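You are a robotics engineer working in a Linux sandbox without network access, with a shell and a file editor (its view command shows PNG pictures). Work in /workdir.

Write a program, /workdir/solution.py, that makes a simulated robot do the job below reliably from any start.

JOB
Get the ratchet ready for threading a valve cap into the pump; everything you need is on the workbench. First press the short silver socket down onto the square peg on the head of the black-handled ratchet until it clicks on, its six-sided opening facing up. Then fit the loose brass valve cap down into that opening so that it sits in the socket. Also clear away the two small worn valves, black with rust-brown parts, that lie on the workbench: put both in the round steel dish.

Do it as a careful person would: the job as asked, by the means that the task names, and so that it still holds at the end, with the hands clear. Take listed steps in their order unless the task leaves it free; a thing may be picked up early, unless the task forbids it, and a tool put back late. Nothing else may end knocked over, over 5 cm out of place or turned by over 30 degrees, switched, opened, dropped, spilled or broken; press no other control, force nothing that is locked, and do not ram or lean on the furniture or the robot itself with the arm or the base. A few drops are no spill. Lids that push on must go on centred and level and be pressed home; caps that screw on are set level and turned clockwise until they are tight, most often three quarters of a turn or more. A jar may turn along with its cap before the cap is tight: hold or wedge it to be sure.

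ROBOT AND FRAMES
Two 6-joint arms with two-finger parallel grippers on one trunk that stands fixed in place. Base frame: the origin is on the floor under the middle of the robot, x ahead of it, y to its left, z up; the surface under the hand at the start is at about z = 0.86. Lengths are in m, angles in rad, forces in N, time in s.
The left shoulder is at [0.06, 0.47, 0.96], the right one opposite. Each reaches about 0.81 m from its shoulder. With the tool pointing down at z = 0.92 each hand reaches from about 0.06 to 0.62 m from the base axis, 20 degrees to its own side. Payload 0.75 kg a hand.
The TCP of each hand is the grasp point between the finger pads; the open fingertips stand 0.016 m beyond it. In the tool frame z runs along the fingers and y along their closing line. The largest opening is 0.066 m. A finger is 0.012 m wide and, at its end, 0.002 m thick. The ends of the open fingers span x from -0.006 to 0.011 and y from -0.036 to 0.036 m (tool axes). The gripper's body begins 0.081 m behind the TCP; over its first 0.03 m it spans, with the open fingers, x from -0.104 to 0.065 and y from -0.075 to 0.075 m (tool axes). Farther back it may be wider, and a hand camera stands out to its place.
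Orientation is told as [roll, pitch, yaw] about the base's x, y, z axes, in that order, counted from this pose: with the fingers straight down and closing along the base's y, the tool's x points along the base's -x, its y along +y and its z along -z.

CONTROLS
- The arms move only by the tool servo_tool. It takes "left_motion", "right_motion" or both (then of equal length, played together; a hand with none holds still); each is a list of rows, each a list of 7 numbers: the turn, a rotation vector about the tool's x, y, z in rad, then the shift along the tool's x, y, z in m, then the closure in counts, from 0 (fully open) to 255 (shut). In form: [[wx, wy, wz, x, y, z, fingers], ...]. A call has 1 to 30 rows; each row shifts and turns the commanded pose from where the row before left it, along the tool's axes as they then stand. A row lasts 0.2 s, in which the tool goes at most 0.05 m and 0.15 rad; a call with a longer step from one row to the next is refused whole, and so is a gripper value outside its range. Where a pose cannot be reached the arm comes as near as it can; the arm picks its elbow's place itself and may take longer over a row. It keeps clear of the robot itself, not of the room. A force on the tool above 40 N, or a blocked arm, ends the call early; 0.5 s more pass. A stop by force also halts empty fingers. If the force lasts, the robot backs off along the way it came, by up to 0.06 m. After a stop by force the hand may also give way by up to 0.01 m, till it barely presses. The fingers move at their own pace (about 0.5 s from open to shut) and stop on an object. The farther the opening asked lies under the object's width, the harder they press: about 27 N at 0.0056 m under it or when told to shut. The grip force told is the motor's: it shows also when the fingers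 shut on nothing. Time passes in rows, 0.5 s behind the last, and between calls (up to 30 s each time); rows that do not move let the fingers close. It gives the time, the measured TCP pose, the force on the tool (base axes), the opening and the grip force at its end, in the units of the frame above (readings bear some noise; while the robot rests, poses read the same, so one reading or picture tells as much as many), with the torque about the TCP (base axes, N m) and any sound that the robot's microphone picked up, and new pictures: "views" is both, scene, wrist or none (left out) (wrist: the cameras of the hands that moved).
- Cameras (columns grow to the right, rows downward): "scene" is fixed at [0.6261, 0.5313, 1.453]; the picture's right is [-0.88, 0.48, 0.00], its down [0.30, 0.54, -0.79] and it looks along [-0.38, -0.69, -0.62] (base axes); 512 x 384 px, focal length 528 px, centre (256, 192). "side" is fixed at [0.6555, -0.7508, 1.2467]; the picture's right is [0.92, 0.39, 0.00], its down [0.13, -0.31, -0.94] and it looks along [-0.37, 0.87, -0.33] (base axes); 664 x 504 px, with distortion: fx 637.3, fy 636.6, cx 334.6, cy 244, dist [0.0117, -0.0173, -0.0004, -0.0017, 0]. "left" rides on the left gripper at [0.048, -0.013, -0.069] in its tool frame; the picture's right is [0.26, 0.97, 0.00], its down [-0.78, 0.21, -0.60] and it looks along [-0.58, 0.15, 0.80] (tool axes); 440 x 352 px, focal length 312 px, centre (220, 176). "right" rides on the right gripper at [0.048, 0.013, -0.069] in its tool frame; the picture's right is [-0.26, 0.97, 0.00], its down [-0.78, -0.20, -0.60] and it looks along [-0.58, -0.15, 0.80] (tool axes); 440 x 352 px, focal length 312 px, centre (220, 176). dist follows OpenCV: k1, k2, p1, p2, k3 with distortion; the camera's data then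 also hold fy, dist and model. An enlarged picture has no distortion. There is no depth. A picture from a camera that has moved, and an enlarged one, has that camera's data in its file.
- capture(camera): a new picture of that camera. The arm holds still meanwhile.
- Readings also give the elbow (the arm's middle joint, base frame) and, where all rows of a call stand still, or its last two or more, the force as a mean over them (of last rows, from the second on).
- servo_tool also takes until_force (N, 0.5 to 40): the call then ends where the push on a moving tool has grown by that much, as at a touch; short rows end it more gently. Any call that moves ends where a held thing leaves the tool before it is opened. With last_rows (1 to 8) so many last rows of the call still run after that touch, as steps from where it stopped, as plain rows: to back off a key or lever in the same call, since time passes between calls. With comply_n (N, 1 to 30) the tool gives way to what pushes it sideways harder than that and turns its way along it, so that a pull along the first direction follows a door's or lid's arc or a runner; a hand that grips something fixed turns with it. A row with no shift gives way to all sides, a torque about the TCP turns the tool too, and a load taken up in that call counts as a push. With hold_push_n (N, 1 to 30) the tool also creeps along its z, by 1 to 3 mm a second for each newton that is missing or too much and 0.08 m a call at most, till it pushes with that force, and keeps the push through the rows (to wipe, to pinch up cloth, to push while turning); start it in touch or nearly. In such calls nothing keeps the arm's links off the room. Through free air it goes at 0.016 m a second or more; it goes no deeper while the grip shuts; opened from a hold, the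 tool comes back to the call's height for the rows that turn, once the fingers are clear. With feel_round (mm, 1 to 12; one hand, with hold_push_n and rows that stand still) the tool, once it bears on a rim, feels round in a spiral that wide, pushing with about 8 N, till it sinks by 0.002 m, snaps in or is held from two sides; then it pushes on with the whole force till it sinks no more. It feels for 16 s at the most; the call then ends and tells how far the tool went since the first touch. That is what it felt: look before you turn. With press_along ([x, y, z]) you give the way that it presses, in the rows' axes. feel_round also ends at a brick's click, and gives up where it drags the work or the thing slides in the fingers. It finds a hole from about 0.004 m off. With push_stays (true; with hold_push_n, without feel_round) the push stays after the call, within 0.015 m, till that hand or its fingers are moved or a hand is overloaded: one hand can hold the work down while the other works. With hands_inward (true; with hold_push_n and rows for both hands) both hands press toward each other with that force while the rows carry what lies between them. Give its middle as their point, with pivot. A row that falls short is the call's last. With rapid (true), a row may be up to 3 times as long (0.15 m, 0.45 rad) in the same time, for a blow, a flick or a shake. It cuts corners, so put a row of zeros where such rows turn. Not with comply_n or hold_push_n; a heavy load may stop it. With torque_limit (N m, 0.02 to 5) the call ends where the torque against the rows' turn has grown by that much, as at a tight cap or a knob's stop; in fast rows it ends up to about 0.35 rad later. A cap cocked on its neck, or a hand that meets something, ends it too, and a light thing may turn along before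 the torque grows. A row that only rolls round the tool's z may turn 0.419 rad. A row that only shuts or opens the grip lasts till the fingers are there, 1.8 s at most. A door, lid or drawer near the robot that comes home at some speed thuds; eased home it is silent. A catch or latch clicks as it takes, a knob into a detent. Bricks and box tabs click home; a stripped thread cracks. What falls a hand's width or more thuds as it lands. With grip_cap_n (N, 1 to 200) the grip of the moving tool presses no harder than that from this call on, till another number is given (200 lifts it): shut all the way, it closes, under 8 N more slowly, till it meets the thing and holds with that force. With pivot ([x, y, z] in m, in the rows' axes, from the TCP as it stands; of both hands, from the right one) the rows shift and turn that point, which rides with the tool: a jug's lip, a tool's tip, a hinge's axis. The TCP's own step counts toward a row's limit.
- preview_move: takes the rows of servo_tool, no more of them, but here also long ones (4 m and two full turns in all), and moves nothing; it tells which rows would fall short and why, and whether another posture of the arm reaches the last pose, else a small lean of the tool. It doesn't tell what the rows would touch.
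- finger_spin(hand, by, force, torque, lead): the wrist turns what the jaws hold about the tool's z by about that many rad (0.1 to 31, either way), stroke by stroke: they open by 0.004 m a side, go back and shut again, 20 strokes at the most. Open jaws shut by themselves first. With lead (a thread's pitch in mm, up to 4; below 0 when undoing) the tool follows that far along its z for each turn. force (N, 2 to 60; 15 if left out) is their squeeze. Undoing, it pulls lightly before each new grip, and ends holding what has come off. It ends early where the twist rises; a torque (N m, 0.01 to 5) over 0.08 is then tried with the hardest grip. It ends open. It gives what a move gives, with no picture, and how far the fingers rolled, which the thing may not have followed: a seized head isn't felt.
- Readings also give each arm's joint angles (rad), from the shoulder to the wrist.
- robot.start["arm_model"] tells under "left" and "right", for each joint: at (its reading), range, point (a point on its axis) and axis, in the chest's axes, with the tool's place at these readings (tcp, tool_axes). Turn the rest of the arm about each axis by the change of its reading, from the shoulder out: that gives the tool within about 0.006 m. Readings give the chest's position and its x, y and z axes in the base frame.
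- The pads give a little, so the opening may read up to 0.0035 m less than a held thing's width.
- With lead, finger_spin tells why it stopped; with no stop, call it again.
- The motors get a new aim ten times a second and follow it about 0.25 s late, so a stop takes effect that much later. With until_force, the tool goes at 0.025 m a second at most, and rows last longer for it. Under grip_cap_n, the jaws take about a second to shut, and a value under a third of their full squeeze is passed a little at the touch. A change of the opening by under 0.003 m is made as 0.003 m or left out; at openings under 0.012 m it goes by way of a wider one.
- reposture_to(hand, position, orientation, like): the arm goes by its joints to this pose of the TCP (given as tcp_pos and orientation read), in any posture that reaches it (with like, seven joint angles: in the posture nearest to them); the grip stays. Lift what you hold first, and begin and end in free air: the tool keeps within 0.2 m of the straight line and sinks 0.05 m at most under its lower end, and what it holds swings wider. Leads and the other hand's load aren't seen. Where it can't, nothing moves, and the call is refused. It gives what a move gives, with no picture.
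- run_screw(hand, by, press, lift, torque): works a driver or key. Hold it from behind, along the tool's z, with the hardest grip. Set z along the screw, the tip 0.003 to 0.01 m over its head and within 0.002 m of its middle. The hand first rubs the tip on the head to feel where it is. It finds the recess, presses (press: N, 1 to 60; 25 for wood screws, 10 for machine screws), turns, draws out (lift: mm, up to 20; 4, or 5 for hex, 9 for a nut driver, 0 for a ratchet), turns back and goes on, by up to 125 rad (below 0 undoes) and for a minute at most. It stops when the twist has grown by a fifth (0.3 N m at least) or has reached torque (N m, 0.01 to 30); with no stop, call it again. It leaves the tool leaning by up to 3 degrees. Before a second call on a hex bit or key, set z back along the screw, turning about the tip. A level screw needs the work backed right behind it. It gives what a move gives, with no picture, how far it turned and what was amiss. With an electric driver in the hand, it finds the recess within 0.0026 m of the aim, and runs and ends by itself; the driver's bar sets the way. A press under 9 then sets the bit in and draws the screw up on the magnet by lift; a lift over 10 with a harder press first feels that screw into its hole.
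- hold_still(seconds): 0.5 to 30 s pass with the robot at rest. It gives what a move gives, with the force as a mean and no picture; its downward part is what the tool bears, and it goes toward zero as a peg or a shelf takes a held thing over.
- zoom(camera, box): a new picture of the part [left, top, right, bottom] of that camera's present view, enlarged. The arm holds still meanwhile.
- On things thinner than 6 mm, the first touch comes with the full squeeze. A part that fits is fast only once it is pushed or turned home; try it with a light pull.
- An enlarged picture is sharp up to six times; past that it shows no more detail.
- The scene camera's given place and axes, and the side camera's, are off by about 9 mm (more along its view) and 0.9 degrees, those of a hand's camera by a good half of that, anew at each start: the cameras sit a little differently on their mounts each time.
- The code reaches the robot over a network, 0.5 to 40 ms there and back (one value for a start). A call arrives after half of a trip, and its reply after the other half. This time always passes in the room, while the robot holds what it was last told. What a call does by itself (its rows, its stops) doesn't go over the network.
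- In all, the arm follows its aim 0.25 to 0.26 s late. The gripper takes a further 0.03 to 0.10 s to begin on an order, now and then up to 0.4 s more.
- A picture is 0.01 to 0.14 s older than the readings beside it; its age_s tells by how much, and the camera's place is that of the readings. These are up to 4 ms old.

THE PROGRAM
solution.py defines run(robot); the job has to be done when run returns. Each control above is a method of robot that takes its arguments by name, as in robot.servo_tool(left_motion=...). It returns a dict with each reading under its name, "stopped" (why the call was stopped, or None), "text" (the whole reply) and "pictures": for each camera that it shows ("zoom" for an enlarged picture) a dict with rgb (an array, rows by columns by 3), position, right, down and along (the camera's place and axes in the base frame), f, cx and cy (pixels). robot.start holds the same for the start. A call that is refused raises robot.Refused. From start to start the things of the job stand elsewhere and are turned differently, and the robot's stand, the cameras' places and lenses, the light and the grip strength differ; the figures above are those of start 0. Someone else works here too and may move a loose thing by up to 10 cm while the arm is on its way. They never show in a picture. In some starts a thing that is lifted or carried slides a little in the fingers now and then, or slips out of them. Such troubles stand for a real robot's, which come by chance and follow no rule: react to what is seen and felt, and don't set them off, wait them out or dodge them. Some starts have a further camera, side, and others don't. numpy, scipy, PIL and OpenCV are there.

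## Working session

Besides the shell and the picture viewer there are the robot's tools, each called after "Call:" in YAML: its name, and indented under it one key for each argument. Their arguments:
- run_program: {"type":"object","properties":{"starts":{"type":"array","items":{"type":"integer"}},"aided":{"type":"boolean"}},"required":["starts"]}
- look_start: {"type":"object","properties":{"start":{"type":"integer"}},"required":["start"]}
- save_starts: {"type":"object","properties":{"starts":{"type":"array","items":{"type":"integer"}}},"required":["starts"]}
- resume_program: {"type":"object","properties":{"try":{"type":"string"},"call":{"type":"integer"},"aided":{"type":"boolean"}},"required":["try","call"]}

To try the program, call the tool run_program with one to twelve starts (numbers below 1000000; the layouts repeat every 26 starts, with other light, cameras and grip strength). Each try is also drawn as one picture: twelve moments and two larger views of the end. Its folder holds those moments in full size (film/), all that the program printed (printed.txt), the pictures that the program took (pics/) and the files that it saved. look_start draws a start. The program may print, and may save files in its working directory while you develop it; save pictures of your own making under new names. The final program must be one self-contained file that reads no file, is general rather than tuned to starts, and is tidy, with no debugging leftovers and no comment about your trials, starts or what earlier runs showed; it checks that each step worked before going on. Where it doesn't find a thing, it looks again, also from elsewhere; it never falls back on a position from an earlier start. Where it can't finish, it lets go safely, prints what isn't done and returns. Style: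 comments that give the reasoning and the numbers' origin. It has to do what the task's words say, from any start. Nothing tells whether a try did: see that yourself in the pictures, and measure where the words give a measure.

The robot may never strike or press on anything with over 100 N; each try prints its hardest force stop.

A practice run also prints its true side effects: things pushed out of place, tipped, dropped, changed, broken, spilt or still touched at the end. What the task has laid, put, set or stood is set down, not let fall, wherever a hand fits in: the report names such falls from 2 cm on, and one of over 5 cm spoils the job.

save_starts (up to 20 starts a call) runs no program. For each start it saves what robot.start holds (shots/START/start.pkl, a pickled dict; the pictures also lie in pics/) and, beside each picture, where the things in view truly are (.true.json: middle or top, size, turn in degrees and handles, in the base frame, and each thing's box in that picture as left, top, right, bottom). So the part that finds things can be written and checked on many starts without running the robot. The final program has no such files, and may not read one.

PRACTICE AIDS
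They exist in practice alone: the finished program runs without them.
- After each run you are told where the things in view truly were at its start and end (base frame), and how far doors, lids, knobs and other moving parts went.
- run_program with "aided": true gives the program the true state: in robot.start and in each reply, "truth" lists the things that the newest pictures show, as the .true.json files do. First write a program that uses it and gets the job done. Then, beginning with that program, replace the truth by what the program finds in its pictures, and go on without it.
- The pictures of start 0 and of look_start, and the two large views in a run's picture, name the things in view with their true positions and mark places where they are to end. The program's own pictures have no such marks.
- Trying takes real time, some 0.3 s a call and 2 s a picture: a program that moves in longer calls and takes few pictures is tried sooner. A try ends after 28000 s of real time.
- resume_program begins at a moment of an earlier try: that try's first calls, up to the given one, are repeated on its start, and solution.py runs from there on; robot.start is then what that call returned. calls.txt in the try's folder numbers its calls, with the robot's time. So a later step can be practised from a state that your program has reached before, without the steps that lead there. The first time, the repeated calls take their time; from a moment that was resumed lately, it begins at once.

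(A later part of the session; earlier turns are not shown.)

```bash
cd /workdir && cat p6_job.py
```

```text
# ---------------------------------------------------------------- handling parts

class Handler(Bench):
    """Takes parts up and sets them down."""

    SPOTS = np.array([[x, y, BENCH] for x in np.arange(0.31, 0.48, 0.02) for y in np.arange(-0.32, 0.33, 0.02)])

    def grasps(self, part):
        """The ways to take a part, the best first: across it if it lies, and a cap by its flats."""
        if 0.7 < part.tilt < 2.4:
            yaws = bearing(part.axis) + np.array([0, np.pi])
        else:
            yaws = part.yaw + np.arange(6) * np.pi / 3 if part.kind == "cap" else YAWS
        leans = LEANS[LEANS > -0.2] if part.tilt < 0.7 else LEANS
        return ways_to(self.hands, part.hold(), yaws, leans, KINDS[part.kind].width + APPROACH, self.things(part))

    def fetch(self, find, goals, but=(), leans=(-1, 1)):
        """Take up the part that find gives, in a way that can bring it to one of its goals; return the hand.

        If there is no good way, because the part has fallen over or is too far off, it is first set down anew.
        """
        for detours in range(4):
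            part = find()
            ways, direct, tried = self.grasps(part), None, set()
            for way in ways:
                # The goals come in several yaws, so that of the ways with one hand and lean only the best counts.
                lean = round(lean_of(way.axes), 2)
                if leans[0] < lean < leans[1] and (way.hand, lean) not in tried and not (direct and way.cost > direct.cost):
                    tried.add((way.hand, lean))
                    end = delivery(way.hand, part.seen_from(way.tcp, way.axes), goals(part), self.things(part, *but))
                    direct = cheapest([direct, end and replace(way, cost=way.cost + end.cost)])
            detour = cheapest(replace(way, cost=way.cost + 4 + 10 * detours + min(
                unrest(part.turned(hand_axes(0, lean) @ way.axes.T)) for lean in LEANS)) for way in ways)
            way = cheapest([direct, detour])
            log('fetch', brief(part), 'direct', way_text(direct), 'detour', way_text(detour))  #D
            if not way:
                raise Setback(f"the {part.kind} is out of reach")
            self.grasp(way, part)
            if way is direct:
                return way.hand
            self.set_aside(way.hand)
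        raise Setback("a part cannot be brought into a good place")

    def grasp(self, way, part):
        """Come down along the fingers, looking and correcting on the way; shut; lift; see how the part is held."""
        hand, tcp, axes, kind = way.hand, way.tcp, way.axes, part.kind
        back = 0.04 * axes[:, 2] / axes[2, 2]

        def aim(radius):
            nonlocal part, tcp, axes
            seen = confirm(hand.look(), part, radius)
            if kind == "cap" or part.tilt > 0.7:
                axes = turn(turn_vector(seen.axes @ part.axes.T)[2] * UP) @ axes
            before, part, tcp = tcp, seen, seen.hold() - axes @ HOLD
            return np.linalg.norm(tcp - before)

        self.park(but=hand)
        hand.fingers(KINDS[kind].width + APPROACH)
        self.move(hand, tcp + back, axes)
        if aim(0.025) > 0.01:
            hand.follow([(tcp + back, axes)])
            aim(0.01)
        hand.follow([(tcp + share * back, axes) for share in (1, 0.7, 0.4, 0.1)])
        hand.place(tcp, axes, 0.0015, 2)
        if aim(0.006) > 0.0015:
            hand.place(tcp, axes, 0.0015, 2)
        hand.fingers(0)
        log('  opening', hand.opening)  #D
        if not -0.006 < hand.opening - KINDS[kind].width < 0.005:       # ribs and corners make a few millimetres
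            hand.fingers(KINDS[kind].width + APPROACH)
            raise Setback(f"the fingers did not close on the {kind}")
        hand.load = part
        if kind == "socket":
            self.socket = None
        if kind == "cap":
            self.cap = None
        hand.shift(0.012 * UP, 0.004)
        hand.look()

    def set_down(self, way):
        """From above the goal, lower what the hand holds until it rests, and let go."""
        way.hand.shift(way.tcp + HEIGHT_DOUBT * UP - way.hand.tcp, 0.012)
        way.hand.lower(way.tcp, way.axes, HEIGHT_DOUBT)
        way.hand.release()

    def set_aside(self, hand):
        """Put what the hand holds on a free spot: upright if the wrist allows, and within reach of the next step."""
        others = self.things()
        gaps = np.min([thing.extent(self.SPOTS)[0] for thing in others], axis=0)
        free = [not self.in_dish(Thing("spot", spot)) for spot in self.SPOTS] & (gaps > 0.03)
        costs = ((0.06 - gaps).clip(0) / 0.015) ** 2 + (np.hypot(*(self.SPOTS - hand.tcp)[:, :2].T) / 0.3) ** 2
        target = (self.dish if hand.held.kind == "valve" else self.ratchet).foot
        finishers = [other for other in self.hands if span(other.shoulder, target) < 0.6] or self.hands
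        goals = []
        for lean in LEANS:
            part = hand.held.turned(hand_axes(0, lean))
            # Standing a part up takes a steep lean, for which it has to be well within the arm's reach.
            takers, reach = (finishers, 0.54) if part.tilt < 0.7 else ([hand], 0.42)
            excess = np.min([np.hypot(*(self.SPOTS - taker.shoulder)[:, :2].T) for taker in takers], axis=0) - reach
            total = unrest(part) + costs + (excess.clip(0) / 0.03) ** 2
            goals += [(total[spot], part.turned(turn(yaw * UP)).resting(self.SPOTS[spot]))
                      for spot in np.flatnonzero(free)[np.argsort(total[free])[:40:2]] for yaw in YAWS[::2]]
        way = delivery(hand, hand.held, goals, others)
        if not way:
            raise Setback("there is no room to set a part down")
        log('aside', way_text(way), brief(way.goal))  #D
        self.move(hand, way.tcp + 0.02 * UP, way.axes)
        hand.look()
        goal = hand.load.resting(np.r_[way.goal.middle[:2], BENCH])
        self.set_down(Way(hand, *carrying(hand.held, goal), 0.0))
        self.leads.append(Thing(goal.kind, np.r_[goal.middle[:2], BENCH], score=1.1))

    def let_go(self):
        """After a setback, set down whatever a hand still holds."""
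        for hand in self.hands:
            for tries_left in (2, 1, 0):
                try:
                    if hand.held:
                        hand.fingers(0)
                    if not hand.held or hand.opening < 0.004:
                        hand.held = None
                    elif hand.held.kind == "socket" and hand.clicked:
                        hand.release()
                    elif tries_left:
                        self.set_aside(hand)
                    else:
                        hand.lower(hand.tcp - (hand.load.hull()[:, 2].min() - BENCH) * UP, hand.axes, HEIGHT_DOUBT)
                        hand.release()
                except Setback as setback:
                    print(f"While letting go: {setback}.")

    def line_up(self, hand, target, pose):
        """Bring what the hand holds to a few millimetres over the peg or the socket; return that as it is seen there.

        pose gives the TCP and axes for a height over the target. The load hides much of what is straight under it,
        so the target is measured from aside: first from afar, then from close by on either side. The error in the
        camera's turn misplaces it opposite ways in those two, so their mean is taken, and trimmed from above.
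        """
        shape = HALF_HIDDEN[target.kind]

        def sight(aside, height, radius):
            tcp, axes = pose(target, height)
            ray = axes @ (hand.held.foot - self.EYE)    # drawing back along this keeps the target in the picture
            tcp = tcp + aside * hand.mirror * heading(bearing(axes[:, 1]))
            tcp -= height * ray * [1, 1, 0] / max(-ray[2], 0.6 * np.hypot(*ray[:2]))
            if hand.posture(tcp, axes) is None:
                return None
            self.move(hand, tcp, axes)
            seen = locate(hand.look(), target, radius, radius > 0.02, shape)
            return seen if seen.score > SURE[seen.kind] else None

        seen = sight(0.05, 0.022, 0.03) or sight(-0.05, 0.022, 0.03)
        if not seen:
            raise Setback(f"the {target.kind} is not where it was")
        target = seen
        left, right = (sight(aside, 0.012, 0.01) or seen for aside in (0.033, -0.033))
        target = replace(left, foot=(left.foot + right.foot) / 2).turned(turn(turn_vector(right.axes @ left.axes.T) / 2))
        NOW['sightings'] = seen, left, right, target  #D
        hand.follow([pose(target, 0.012)])
        view = hand.look()
        if not hand.held.score:
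            raise Setback(f"the {hand.held.kind} cannot be made out between the fingers")
        seen = search(view, shape, [target], 0.006, TRIM, view.axes[2])
        show('trim', view, seen, target, shape)  #D
        target = seen if seen.score > SURE[seen.kind] else target
        hand.place(*pose(target, 0.003))
        return target


# ---------------------------------------------------------------- the job

class Job(Handler):
    ATTEMPTS = 7

    def __init__(self, robot):
        super().__init__(robot)
        self.keys = []          # the flats to try as lying over a side of the socket's square hole, as angles from its x

    def persist(self, task):
        """Work at a task, with a fresh look round after each setback; tell whether it is done."""
        for attempt in range(self.ATTEMPTS):
            try:
                if attempt or not self.surveys:
                    self.survey()
                task()
                return True
            except Setback as setback:
                print(f"Looking again: {setback}.")
                log('SETBACK', setback)  #D
                self.let_go()
        return False

    def prepare_ratchet(self):
        for _ in range(6):
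            stage = self.examine_ratchet()
            if stage == "bare" or not any(hand.clicked for hand in self.hands):
                self.mount_socket()
            elif stage != "cap in":
                self.seat_cap()
            else:
                return
        raise Setback("the ratchet is still not ready")

    def clear_valves(self):
        for _ in range(4):
            self.examine_dish()
            if len(self.stored) >= 2:
                return
            self.store_valve()
        raise Setback("the valves are still not both in the dish")

    def find_socket(self):
        """The socket, with its key read if it stands: only two of its six flats line up with its square hole."""
        socket, view = (self.socket, None) if self.socket else self.find("socket")
        eyes, votes = ([view.eye], engraving_votes(view, socket)) if view else ([], np.zeros(6))
        while socket.tilt < 0.7 and votes.max() < 1.5 and len(eyes) < 3:
            view = self.inspect(socket.foot, eyes)
            eyes.append(view.eye)
            socket = confirm(view, socket, 0.03)
            votes += engraving_votes(view, socket)
        log('  votes', votes.round(1))  #D
        ranking = (np.argsort(-np.maximum(votes[:3], votes[3:])) + 0.5) * np.pi / 3
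        self.keys = ranking[[0, 0, 1, 2] if votes.max() > 1.5 else [0, 1, 2, 0]]
        self.socket = self.socket and socket
        return socket

    def mount_socket(self):
        """Take the socket, from the bench or from where it sits loose on the peg, and press it on until it clicks."""
        self.peg = self.peg or Thing("peg", self.ratchet.foot)

        def goals(socket, rank=0):
            yaws = np.arange(4) * np.pi / 2 - self.keys[rank] if socket.tilt < 0.7 else []
            return [(0, Thing("socket", self.peg.at(PEG_TOP), self.peg.axes @ turn(yaw * UP))) for yaw in yaws]

        # The hand leans a further 20 degrees for the fitting, which the wrist allows only from a modest lean.
        hand = self.fetch(self.find_socket, goals, [self.ratchet], leans=(0.14, 0.42))
        for rank in range(len(self.keys)):
            way = delivery(hand, hand.held, goals(hand.load, rank), self.things(self.ratchet))
            if not way or not -0.05 < lean_of(way.axes) < 0.55:
                raise Setback("the socket has turned too far in the fingers")
            log('thread', rank, way_text(way))  #D
            hand.clicked = False
            if self.thread_socket(hand, self.keys[rank], way.goal.yaw):
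                hand.press(33)      # the catch takes 19 to 27 N
            if hand.clicked:
                self.socket = hand.load
                hand.release()
                return
            hand.ease()
            hand.shift((self.peg.at(PEG_TOP + 0.01)[2] - hand.load.foot[2]) * UP, 0.003)
            hand.look()
        raise Setback("the socket does not go onto the peg")

    def thread_socket(self, hand, key, yaw):
        """Work the socket's hole onto the peg; tell whether it has gone in.

        The fit is too close to be aimed at. So the socket is tilted toward the robot and slid outward along the
        peg's diagonal, until the peg's near corner catches in the hole's, which centres it; then it is righted.
        """
        tilt, stroke = 0.35, 0.0042
        outward = nearest(self.peg.yaw + np.pi / 4, bearing(self.peg.foot - hand.shoulder), np.pi / 2)

        def pose(peg, height, along=-stroke, share=1.0):
            diagonal = nearest(np.pi / 4, outward - peg.yaw, np.pi / 2)
            axes = turn(-share * tilt * heading(diagonal + np.pi / 2)) @ turn(nearest(-key, yaw - peg.yaw, np.pi / 2) * UP)
            foot = peg.at(PEG_TOP + height) + along * peg.axes @ heading(diagonal)
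            return carrying(hand.held, Thing("socket", foot, peg.axes @ axes))

        self.peg = peg = self.line_up(hand, self.peg, pose)
        self.ratchet = replace(self.ratchet, foot=np.r_[peg.foot[:2], BENCH])
        trace('hover', hand, peg, PEG_TOP, outward)  #D
        hand.follow([pose(peg, height) for height in (0.001, -0.0015, -0.003)])     # 3 mm too deep makes a light push
        for part in np.arange(-2, 4).reshape(2, 3) / 3:
            hand.follow([pose(peg, -0.003, along) for along in stroke * part])
        trace('slid', hand, peg, PEG_TOP, outward)  #D
        on_top = hand.load.foot[2]
        for part in np.arange(11, -1, -1).reshape(4, 3) / 12:
            hand.follow([pose(peg, -0.008 + 0.005 * share, stroke, share) for share in part])
        trace('righted', hand, peg, PEG_TOP, outward)  #D
        if hand.load.foot[2] > on_top - 0.0025:
            return False
        # It would also have sunk beside the peg; then the ratchet's head is not right under it.
        view = hand.look()
        under = replace(hand.load, foot=hand.load.at(-0.004))
        head = search(view, HALF_HIDDEN["head"], [under], 0.015, TRIM, view.axes[2])
        show('head', view, head, under, HALF_HIDDEN["head"])  #D
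        return True

    def seat_cap(self):
        """Take the cap, from the bench or from where it has caught on the socket, and lower it into the socket."""
        rim = KINDS["socket"].height

        def goals(cap):
            yaws = np.arange(6) * np.pi / 3 if cap.tilt < 0.7 else []
            return [(0, Thing("cap", self.socket.at(rim), self.socket.axes @ turn(yaw * UP))) for yaw in yaws]

        def pose(socket, height):
            axes = socket.axes @ turn(nearest(0, way.goal.yaw - socket.yaw, np.pi / 3) * UP)
            return carrying(hand.held, Thing("cap", socket.at(rim + height), axes))

        hand = self.fetch(lambda: self.cap or self.find("cap")[0], goals, [self.ratchet, self.socket])
        for _ in range(3):
            way = delivery(hand, hand.held, goals(hand.load), self.things(self.ratchet, self.socket))
            if not way or not -0.2 < lean_of(way.axes) < 0.85:
                raise Setback("the cap has turned too far in the fingers")
            log('seat', way_text(way))  #D
            self.socket = self.line_up(hand, self.socket, pose)
            trace('hover', hand, self.socket, rim, 0)  #D
            hand.lower(*pose(self.socket, -SOCKET_DEPTH), 0.002)
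            trace('down', hand, self.socket, rim, 0)  #D
            # The cap's shoulder would catch on the rim at 7 mm; past 10 mm it is in.
            if hand.load.foot[2] < self.socket.at(rim - 0.01)[2]:
                self.cap = hand.load
                hand.release()
                return
            hand.ease()
            hand.shift(0.018 * UP, 0.004)
            hand.look()
        raise Setback("the cap does not go into the socket")

    def store_valve(self):
        # Spots 25 mm from the middle leave room for the fingers, both toward the wall and toward the other valve.
        spots = np.r_[self.dish.foot[:2], BENCH + DISH_FLOOR] + 0.025 * heading(np.arange(6) * np.pi / 3)
        spots = [spot for spot in spots if all(span(spot, valve.foot) > 0.02 for valve in self.stored)]

        def goals(valve):
            return [(sum((0.02 / span(spot, other.foot)) ** 2 * 10 for other in self.stored),
                     valve.turned(turn(yaw * UP)).resting(spot)) for spot in spots for yaw in YAWS[::2]]

        hand = self.fetch(lambda: self.find("valve")[0], goals)
        way = delivery(hand, hand.held, goals(hand.load), self.things())
        if not way:
            raise Setback("the dish is out of reach")
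        log('store', way_text(way), brief(way.goal))  #D
        self.move(hand, way.tcp + 0.04 * UP, way.axes)
        moved = (confirm(hand.look(), self.dish, 0.025, shape=DISH_CLOSE).foot - self.dish.foot) * [1, 1, 0]
        hand.follow([(way.tcp + moved + 0.04 * UP, way.axes)])
        self.set_down(replace(way, tcp=way.tcp + moved))


def run(robot):
    job = Job(robot)
    ready = job.persist(job.prepare_ratchet)
    cleared = job.persist(job.clear_valves)
    ready = ready and job.persist(job.prepare_ratchet)      # the valves were taken from close by: see that all still holds
    job.persist(job.park)
    if not ready:
        print("Not done: " + ("the cap is not in the socket." if any(hand.clicked for hand in job.hands)
                              else "the socket is not on the ratchet, and so the cap is not in it."))
    if not cleared:
        print(f"Not done: only {len(job.stored)} of the two valves seen in the dish.")
    if ready and cleared:
        print("Done: the socket has clicked on, the cap sits in it, and both valves are in the dish.")
```

```bash
cd /workdir && cat p2_plan.py p3_fit.py
```

```text
# ---------------------------------------------------------------- things and room for the hand

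@dataclass
class Kind:
    profile: list       # radius and height of the corners of its outline from the side, from the foot up
    width: float        # between the fingers
    grip: float         # how far from its foot the middle of the fingers' hold belongs
    period: float       # the turn about its axis after which it looks the same
    lying: tuple        # the tilts from the vertical at which it can rest on its side
    glint: float        # how high over the bench its brightest part is

    @property
    def height(self):
        return self.profile[-1][1]


# Sizes as measured in the hand cameras' pictures. The cap is held by its hexagon alone, which stays above the socket.
KINDS = {
    "socket": Kind([(0.012, 0), (0.015, 0.012), (0.015, 0.032)], 0.030, 0.020, np.pi / 3, (1.13, 1.57), 0.027),
    "cap": Kind([(0.0063, 0), (0.0099, 0.007), (0.012, 0.016), (0.012, 0.025)], 0.022, 0.0235, np.pi / 3, (1.36,), 0.015),
    "valve": Kind([(0.0077, 0), (0.0077, 0.0145), (0.0048, 0.018)], 0.014, 0.012, np.pi / 2, (1.65,), 0.008),
}
DISH_RADIUS, DISH_HEIGHT, DISH_FLOOR = 0.075, 0.042, 0.014
PEG_TOP, PEG_LENGTH = 0.0325, 0.0105    # the peg's top is measured from the bench
RATCHET_LENGTH = 0.225                  # from the peg to the end of the handle
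SOCKET_DEPTH = 0.0175                   # of its six-sided opening
SEAT = PEG_TOP - PEG_LENGTH             # the height of the socket's foot when it is on
APPROACH, RELEASE = 0.024, 0.016        # how much wider than a part the fingers open to come round it and to leave it
HEIGHT_DOUBT = 0.012                    # how far the bench may seem to lie off its true height
HOLD = np.array([0.0, 0.0, 0.010])      # the middle of the fingers' hold, in the tool frame


@dataclass(eq=False)
class Thing:
    """A thing's pose. Its z runs from its foot to its top; its x points to a corner, or along the ratchet's handle."""
    kind: str
    foot: np.ndarray        # the middle of its lower end; of ratchet and peg, the bench under the peg
    axes: np.ndarray = field(default_factory=lambda: np.eye(3))
    score: float = 0.0      # how well the picture agrees with it, from 0 to 1

    @property
    def axis(self):
        return self.axes[:, 2]

    @property
    def yaw(self):
        return bearing(self.axes[:, 0])

    @property
    def tilt(self):
        return angle_between(self.axis, UP)

    @property
    def middle(self):
        return self.at(KINDS[self.kind].height / 2) if self.kind in KINDS else self.foot

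    def at(self, height):
        return self.foot + height * self.axis

    def moved(self, rotation, shift):
        return replace(self, foot=rotation @ self.foot + shift, axes=rotation @ self.axes)

    def seen_from(self, tcp, axes):
        """The thing in the frame of a tool at this pose."""
        return self.moved(axes.T, -axes.T @ tcp)

    def turned(self, rotation):
        return replace(self, axes=rotation @ self.axes)

    def hull(self):
        ring = heading(np.arange(12) * np.pi / 6)
        return np.vstack([radius * ring + z * UP for radius, z in KINDS[self.kind].profile]) @ self.axes.T + self.foot

    def resting(self, place):
        """The thing as it is turned, with its middle over the place and its lowest point at that height."""
        return self.moved(np.eye(3), place - np.r_[self.middle[:2], self.hull()[:, 2].min()])

    def hold(self):
        """Where to take it. Upside down it is taken by the end that is up; the fingertips stay off the bench."""
        point = self.at(KINDS[self.kind].grip if self.tilt < 2.3 else KINDS[self.kind].height / 3)
        return np.r_[point[:2], max(point[2], self.hull()[:, 2].min() + 0.011)]

    def extent(self, points):
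        """How far each point is from the thing as seen from above, and the height of the thing's top."""
        if self.kind == "dish":
            rim = np.hypot(*(points - self.foot)[:, :2].T) - DISH_RADIUS
            return np.maximum(rim, -rim - 0.012), BENCH + DISH_HEIGHT
        if self.kind == "ratchet":
            spine, radius, top = RATCHET_LENGTH * heading(self.yaw), 0.016, BENCH + PEG_TOP
        else:
            kind = KINDS[self.kind]
            spine, radius, top = kind.height * self.axis, max(kind.profile)[0], self.hull()[:, 2].max()
        flat, spine = (points - self.foot)[:, :2], spine[:2]
        along = np.clip(flat @ spine / (spine @ spine + 1e-12), 0, 1)
        return np.hypot(*(flat - along[:, None] * spine).T) - radius, top


def likeliest(things):
    return max(things, key=lambda thing: thing.score, default=None)


def lattice(xs, ys, zs):
    """Points about a centimetre apart through a box."""
    ticks = [np.linspace(low, high, 2 + int((high - low) / 0.014)) for low, high in (xs, ys, zs)]
    return np.stack(np.meshgrid(*ticks), -1).reshape(-1, 3)


# The job sheet gives the body's outline; the pictures show it to be a cross of the fingers' rail and two mounts.
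HAND_BODY = np.vstack([lattice((-0.03, 0.03), (-0.075, 0.075), (-0.115, -0.081)),
                       lattice((-0.104, -0.03), (-0.037, 0.037), (-0.125, -0.081)),
                       lattice((0.03, 0.065), (-0.035, 0.035), (-0.115, -0.065))])


def finger_point(opening, side, back, edge, outer=False):
    """A point in the tool frame, so far back from a fingertip, on the finger's edge toward (1) or off (-1) the camera.

    A finger is a wedge; its slopes were measured in the pictures.
    """
    thickness = 0.0017 + 0.34 * back if outer else 0.0
    return np.array([edge * (0.005 + back * (0.2 if edge > 0 else 0.35)),
                     side * (opening / 2 + 0.0967 * back + thickness), FINGERTIP - back])


@lru_cache
def finger_points(opening, side, length):
    return np.array([finger_point(opening, side, back, edge, outer)
                     for back in np.linspace(0, length, 8) for edge in (-1, 1) for outer in (False, True)])


def hand_points(opening):
    """Points that outline the hand, in the tool frame."""
    return np.vstack([HAND_BODY, finger_points(opening, -1, 0.07), finger_points(opening, 1, 0.07)])


def washer_front(y):
    """The x up to which there is room: the washer stands at the back of the bench, its wheel ahead on the right."""
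    return np.where(y < 0.03, 0.505, 0.555)


def crowding(tcp, axes, opening, others):
    """The cost of the hand's coming close to other things, the bench or the washer at this pose."""
    points = hand_points(opening) @ axes.T + tcp
    gaps = [points[:len(HAND_BODY), 2].min() - BENCH]
    for thing in others:
        aside, top = thing.extent(points)
        gaps.append(np.maximum(aside, points[:, 2] - top).min())
    # Where the hand has a thing to fetch, there is room at least to a little behind that thing.
    hold = tcp + axes @ HOLD
    washer = (points[:, 0] - np.maximum(washer_front(points[:, 1]), hold[0] + 0.025)).max()
    # A gap of 15 mm covers the errors of the looks and of the arm; a narrower one costs ever more.
    return sum((max(0.0, 0.015 - gap) / 0.006) ** 2 for gap in gaps) + (max(0.0, washer) / 0.008) ** 2


@dataclass
class Way:
    """A pose for a hand, and how awkward it is."""
    hand: "Hand"
    tcp: np.ndarray
    axes: np.ndarray
    cost: float
    goal: Thing = None      # where that brings what the hand holds


def way_at(hand, tcp, axes, opening, others):
    """The pose with its cost, or None if it or the approach from above is out of reach."""
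    twist = nearest(bearing(axes[:, 1]) - np.pi / 2 - bearing(tcp - hand.shoulder), 0, 2 * np.pi)
    stretch = hand.stretch(np.r_[tcp[:2], max(tcp[2], BENCH + 0.08)], axes)
    q = hand.posture(tcp, axes) if abs(twist) < 2.6 and stretch < 0.592 else None
    if q is None:
        return None
    # Best are a slight lean, a hand in line with its arm, and an elbow and a wrist that are not nearly straight.
    strains = [(lean_of(axes) - 0.26) / 0.5, twist, max(0.0, stretch - 0.55) / 0.03, max(0.0, 0.45 - q[4]) / 0.15]
    return Way(hand, tcp, axes, np.square(strains).sum() + crowding(tcp, axes, opening, others))


def cheapest(ways):
    return min(filter(None, ways), key=lambda way: way.cost, default=None)


def lean_of(axes):
    """The lean of hand_axes that these tool axes have."""
    return np.arctan2(-axes[2, 0], -axes[2, 2])


YAWS = np.radians(np.arange(-180, 180, 15))
LEANS = np.radians([-39, -34, -28, -20, -10, 5, 15, 22, 30, 38, 43, 48])    # beyond these the gripper's body meets the bench


def ways_to(hands, place, yaws, leans, opening, others, spot=HOLD):
    """The ways in which these hands can bring a spot of the tool frame to a place, the best first."""
    poses = [hand_axes(yaw, lean) for yaw in yaws for lean in leans]
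    ways = [way_at(hand, place - axes @ spot, axes, opening, others) for hand in hands for axes in poses]
    return sorted(filter(None, ways), key=lambda way: way.cost)


def carrying(held, goal):
    """The TCP and axes at which a thing, given in the tool frame, has the pose of the goal."""
    axes = goal.axes @ held.axes.T
    return goal.foot - axes @ held.foot, axes


def delivery(hand, held, goals, others):
    """The best way to bring a held thing to one of the goals, each given with its own cost, or None."""
    best = None
    for cost, goal in sorted(goals, key=lambda entry: entry[0]):
        if best and cost >= best.cost:
            break
        way = way_at(hand, *carrying(held, goal), KINDS[held.kind].width + RELEASE, others)
        best = cheapest([best, way and replace(way, cost=way.cost + cost, goal=goal)])
    return best


def unrest(part):
    """The cost of letting go of a part turned like this: it should come to rest upright, and without much of a fall."""
    rests = [(0.0, 0), *((tilt, 10) for tilt in KINDS[part.kind].lying), (np.pi, 25)]
    return min(cost + ((part.tilt - tilt) / 0.1) ** 2 for tilt, cost in rests)


# ---------------------------------------------------------------- fitting outlines to pictures

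class View:
    """A picture with its camera's place; blocked marks the pixels that show something in the way."""

    def __init__(self, picture, rotation, shift):
        """The rotation and shift take the camera from where the picture says it is to where it is taken to be."""
        self.eye = rotation @ picture["position"] + shift
        self.axes = np.array([picture["right"], picture["down"], picture["along"]]) @ rotation.T
        self.focal = picture["f"]
        self.centre = np.array([picture["cx"], picture["cy"]]) - 0.5    # as an index into the array
        self.rgb = cv2.GaussianBlur(picture["rgb"].astype(np.float32), (0, 0), 0.8)
        self.blocked = np.zeros(self.rgb.shape[:2], np.uint8)

    def depth(self, points):
        return (points - self.eye) @ self.axes[2]

    def pixels(self, points):
        seen = (points - self.eye) @ self.axes.T
        return self.centre + self.focal * seen[..., :2] / np.maximum(seen[..., 2:], 1e-3)

    def shows(self, pixels, margin=2):
        height, width = self.blocked.shape
        column, row = np.moveaxis(np.round(pixels).astype(int), -1, 0)
        inside = (column >= margin) & (column < width - margin) & (row >= margin) & (row < height - margin)
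        return inside & (self.blocked[row.clip(0, height - 1), column.clip(0, width - 1)] == 0)

    def block(self, points):
        """Mark what lies behind the convex body with these corners."""
        hull = cv2.convexHull(np.round(self.pixels(points)).clip(-9999, 9999).astype(np.int32))
        cv2.fillConvexPoly(self.blocked, hull, 1)

    @cached_property
    def tone_map(self):
        """Log colours relative to the mat, which fills most of any view: that cancels exposure and colour cast."""
        level = np.log(self.rgb + 10)
        return level - np.median(level[::4, ::4], axis=(0, 1))

    @cached_property
    def edge_map(self):
        """For each pixel cos and sin of twice its edge's direction, fading out where the edge is faint.

        Contrast is taken as a ratio, so that exposure does not matter, and its sign is dropped, since shiny metal
        may be lighter or darker than what is behind it.
        """
        across, down = (cv2.Sobel(self.tone_map, -1, *order, scale=1 / 8) for order in ((1, 0), (0, 1)))
        xx, yy, xy = (across ** 2).mean(2), (down ** 2).mean(2), (across * down).mean(2)
        doubled = np.dstack([xx - yy, 2 * xy]) / (xx + yy + FAINT_EDGE ** 2)[..., None]
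        return cv2.GaussianBlur(doubled * (self.blocked == 0)[..., None], (0, 0), 1.5)

    def edges_near(self, pixels, normals, reach):
        """For each pixel the offset along its normal to the likeliest edge, and that edge's strength from 0 to 1."""
        steps = np.arange(-reach - 1.5, reach + 1.6, 0.5)
        line = pixels[:, None] + steps[:, None] * normals[:, None]
        along = (normals[:, ::-1] * [1, -1])[:, None]
        profile = sum(sample(self.rgb, line + side * along) for side in (-1, 0, 1)) / 3
        slope = np.sqrt(((profile[:, 2:] - profile[:, :-2]) ** 2).mean(2))
        before, here, after = slope[:, :-2], slope[:, 1:-1], slope[:, 2:]
        contrast = here / (profile[:, 2:-2].mean(2) + 10)
        strength = contrast / (contrast + FAINT_EDGE) * ((here >= before) & (here > after))
        offset = steps[2:-2] + 0.25 * (after - before) / np.maximum(2 * here - before - after, 1e-6)
        best = np.arange(len(pixels)), np.argmax(strength * np.exp(-(steps[2:-2] / reach) ** 2), axis=1)
        return offset[best].clip(-reach - 1, reach + 1), strength[best]


FAINT_EDGE = 0.04       # relative change in brightness per pixel; the mat's stripes and the grain stay under it


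def sample(image, pixels):
    pixels = pixels.astype(np.float32)
    return cv2.remap(image, pixels[..., 0], pixels[..., 1], cv2.INTER_LINEAR, borderMode=cv2.BORDER_REPLICATE)


class Shape:
    """The edges of a thing in its own frame: z along its axis, x toward a corner, the origin at its foot."""

    SPACING = 0.0015
    EITHER, ONE, BOTH = range(3)    # which of an edge's two faces have to face the camera for it to show

    def __init__(self, in_view=0.8):
        self.in_view = in_view      # the part of its outline that has to be in view for a full score
        self.rows = []      # point, tangent, outward directions of two faces, and which of them it takes
        self.cores = []     # radius, lower and upper z of the cylinders that hide edges behind them
        self.tones = []     # points, and the mix of red, green and blue and its percentile that is read there

    def line(self, start, end, face, other_face, takes=EITHER, spacing=SPACING):
        start, end = np.asarray(start, float), np.asarray(end, float)
        length = np.linalg.norm(end - start)
        count = max(1, round(length / spacing))
        for part in (np.arange(count) + 0.5) / count:
            self.rows.append(np.r_[start + part * (end - start), (end - start) / length, face, other_face, takes])
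        return self

    @staticmethod
    def corners(radius, z, sides):
        """The corners of a polygon, or of a circle if sides is 0; a square has its faces toward x and y."""
        count = sides or 40
        angles = (np.arange(count + 1) + (0.5 if sides == 4 else 0)) * 2 * np.pi / count
        return np.c_[radius * np.cos(angles), radius * np.sin(angles), np.full(count + 1, z)]

    def marking(self, radius, z, sides=0, face=UP, spacing=SPACING):
        """A rim or opening in an end face, seen whenever that face is."""
        ring = self.corners(radius, z, sides)
        for start, end in zip(ring, ring[1:]):
            self.line(start, end, face, face, spacing=spacing)
        return self

    def body(self, radius, low, high, sides=0, flare=0.0, rims=()):
        """A prism, or a round body that widens by the flare; rims names the ends that have a sharp edge, 0 or 1."""
        ends = lower, upper = self.corners(radius, low, sides), self.corners(radius + flare, high, sides)
        faces = np.cross(lower[1:] - lower[:-1], upper[:-1] - lower[:-1])
        faces /= np.linalg.norm(faces[0])
        for k, face in enumerate(faces):
            self.line(lower[k], upper[k], face, faces[k - 1], self.EITHER if sides else self.ONE)
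            for end in rims:
                self.line(ends[end][k], ends[end][k + 1], face, UP if end else -UP)
        self.cores.append((0.96 * radius * np.cos(np.pi / len(faces)), low + 0.0002, high - 0.0002))
        return self

    def tone(self, radius, z, mix, percentile=50):
        """Have the colour read on a ring; on the real thing the readings of all its rings add up to 1 or more."""
        self.tones.append((self.corners(radius, z, 24)[1:], np.array(mix, np.float32), percentile))
        return self

    def likeness(self, view, axes, foot, slides=np.zeros((1, 2))):
        """For each slide across the picture, how well the colours are the thing's own, from 0 to 1."""
        readings = [np.percentile(sample(view.tone_map, view.pixels(ring @ axes.T + foot)[:, None] + slides) @ mix,
                                  percentile, axis=0) for ring, mix, percentile in self.tones]
        return (2 * sum(readings) - 1).clip(0, 1) if readings else np.ones(len(slides))

    @cached_property
    def table(self):
        return np.array(self.rows)

    def outline(self, view, axes, foot):
        """The edge points that face the camera at this pose, their pixels and their normals in the picture."""
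        eye = axes.T @ (view.eye - foot)
        sight = eye - self.table[:, :3]
        first, second = (sight * self.table[:, 6:9]).sum(1), (sight * self.table[:, 9:12]).sum(1)
        # A face seen edge on is left out: all of its points would agree with any one strong line.
        least = 0.12 * np.linalg.norm(eye)
        rows = self.table[np.choose(self.table[:, 12].astype(int), [np.maximum(first, second) > least, first * second < 0,
                                                                     np.minimum(first, second) > least])]
        sight = eye - rows[:, :3]
        clear = np.ones(len(rows), bool)
        for radius, low, high in self.cores:
            # The stretch of the line of sight between the core's two heights, and its nearest point to the axis.
            ends = np.sort((np.array([low, high]) - rows[:, 2:3]) / (sight[:, 2:] + 1e-12), axis=1).clip(0, 1)
            nearest_part = -(rows[:, :2] * sight[:, :2]).sum(1) / ((sight[:, :2] ** 2).sum(1) + 1e-12)
            passing = rows[:, :2] + nearest_part.clip(*ends.T)[:, None] * sight[:, :2]
            clear &= (ends[:, 0] == ends[:, 1]) | (np.hypot(*passing.T) > radius)
        points = rows[clear, :3] @ axes.T + foot
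        pixels = view.pixels(points)
        along = view.pixels(points + 1e-4 * rows[clear, 3:6] @ axes.T) - pixels
        return points, pixels, along[:, ::-1] * [1, -1] / (np.linalg.norm(along, axis=1)[:, None] + 1e-12)


def refine(view, shape, fit, expected, slack, reaches=(5, 4, 3, 2, 2, 1.5)):
    """Draw a pose onto the nearest edges, by reweighted least squares.

    The pose is tied to the expected one: slack gives how far it may be off, along and then about the base's axes.
    """
    axes, foot = fit.axes, fit.foot
    for step, reach in enumerate((*reaches, 2)):
        points, pixels, normals = shape.outline(view, axes, foot)
        shown = view.shows(pixels)
        if shown.sum() <= 0.4 * shape.in_view * len(shown):
            return replace(fit, score=0.0)
        points, pixels, normals = points[shown], pixels[shown], normals[shown]
        offset, strength = view.edges_near(pixels, normals, reach)
        if step == len(reaches):
            # Some of the outline may be hidden at no cost; beyond that, what is not seen counts against it.
            score = (strength * np.exp(-offset ** 2 / 2)).sum() / max(len(offset), shape.in_view * len(shown))
            return Thing(fit.kind, foot, axes, float(score * shape.likeness(view, axes, foot)[0]))
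        across = np.c_[normals, -((pixels - view.centre) * normals).sum(1) / view.focal] @ view.axes
        across *= (view.focal / view.depth(points))[:, None]
        jacobian = np.c_[across, np.cross(points - foot, across)]
        # Neighbouring points err together, so all of them count as much as 40 points good to a pixel.
        weight = strength ** 2 / (1 + (2 * offset / reach) ** 2) ** 2 * 40 / len(offset)
        drift = np.r_[foot - expected.foot, turn_vector(axes @ expected.axes.T)]
        tie = 1 / np.square(slack)
        change = np.linalg.solve(jacobian.T @ (weight[:, None] * jacobian) + np.diag(tie),
                                 jacobian.T @ (weight * offset) - tie * drift)
        foot, axes = foot + change[:3], turn(change[3:]) @ axes


def search(view, shape, guesses, radius, slack, plane=UP):
    """The best fit of a shape within the radius of any of the guessed poses.

    Each guess's outline is slid across the picture, as if the thing moved in the plane with the given normal; the
    best few places are then refined.
    """
    tops = []
    for guess in guesses:
        points, pixels, normals = shape.outline(view, guess.axes, guess.foot)
        middle = points.mean(0)
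        if view.depth(middle) < 0.04:
            continue
        reach = 2 * min(80, int(radius * view.focal / view.depth(middle) / 2 + 1))
        slides = np.stack(np.meshgrid(*[np.arange(-reach, reach + 1, 2)] * 2), -1).reshape(-1, 2)
        doubled = np.c_[normals[:, 0] ** 2 - normals[:, 1] ** 2, 2 * normals[:, 0] * normals[:, 1]]
        places = (pixels[:, None] + slides).astype(np.float32)
        found = cv2.remap(view.edge_map, places[..., 0], places[..., 1], cv2.INTER_NEAREST)
        agreement = np.einsum("psk,pk->s", found, doubled.astype(np.float32)) / len(points)
        agreement *= shape.likeness(view, guess.axes, guess.foot, slides)
        ray = np.r_[(view.pixels(middle) + slides[agreement.argmax()] - view.centre) / view.focal, 1] @ view.axes
        moved = view.eye + ray * ((middle - view.eye) @ plane) / (ray @ plane) - middle
        if np.linalg.norm(moved) < 3 * radius:
            tops.append(replace(guess, foot=guess.foot + moved, score=agreement.max()))
    tops.sort(key=lambda top: -top.score)
    fits = [refine(view, shape, top, top, slack) for top in tops[:6]]
    return likeliest(fits) or replace(guesses[0], score=0.0)
```

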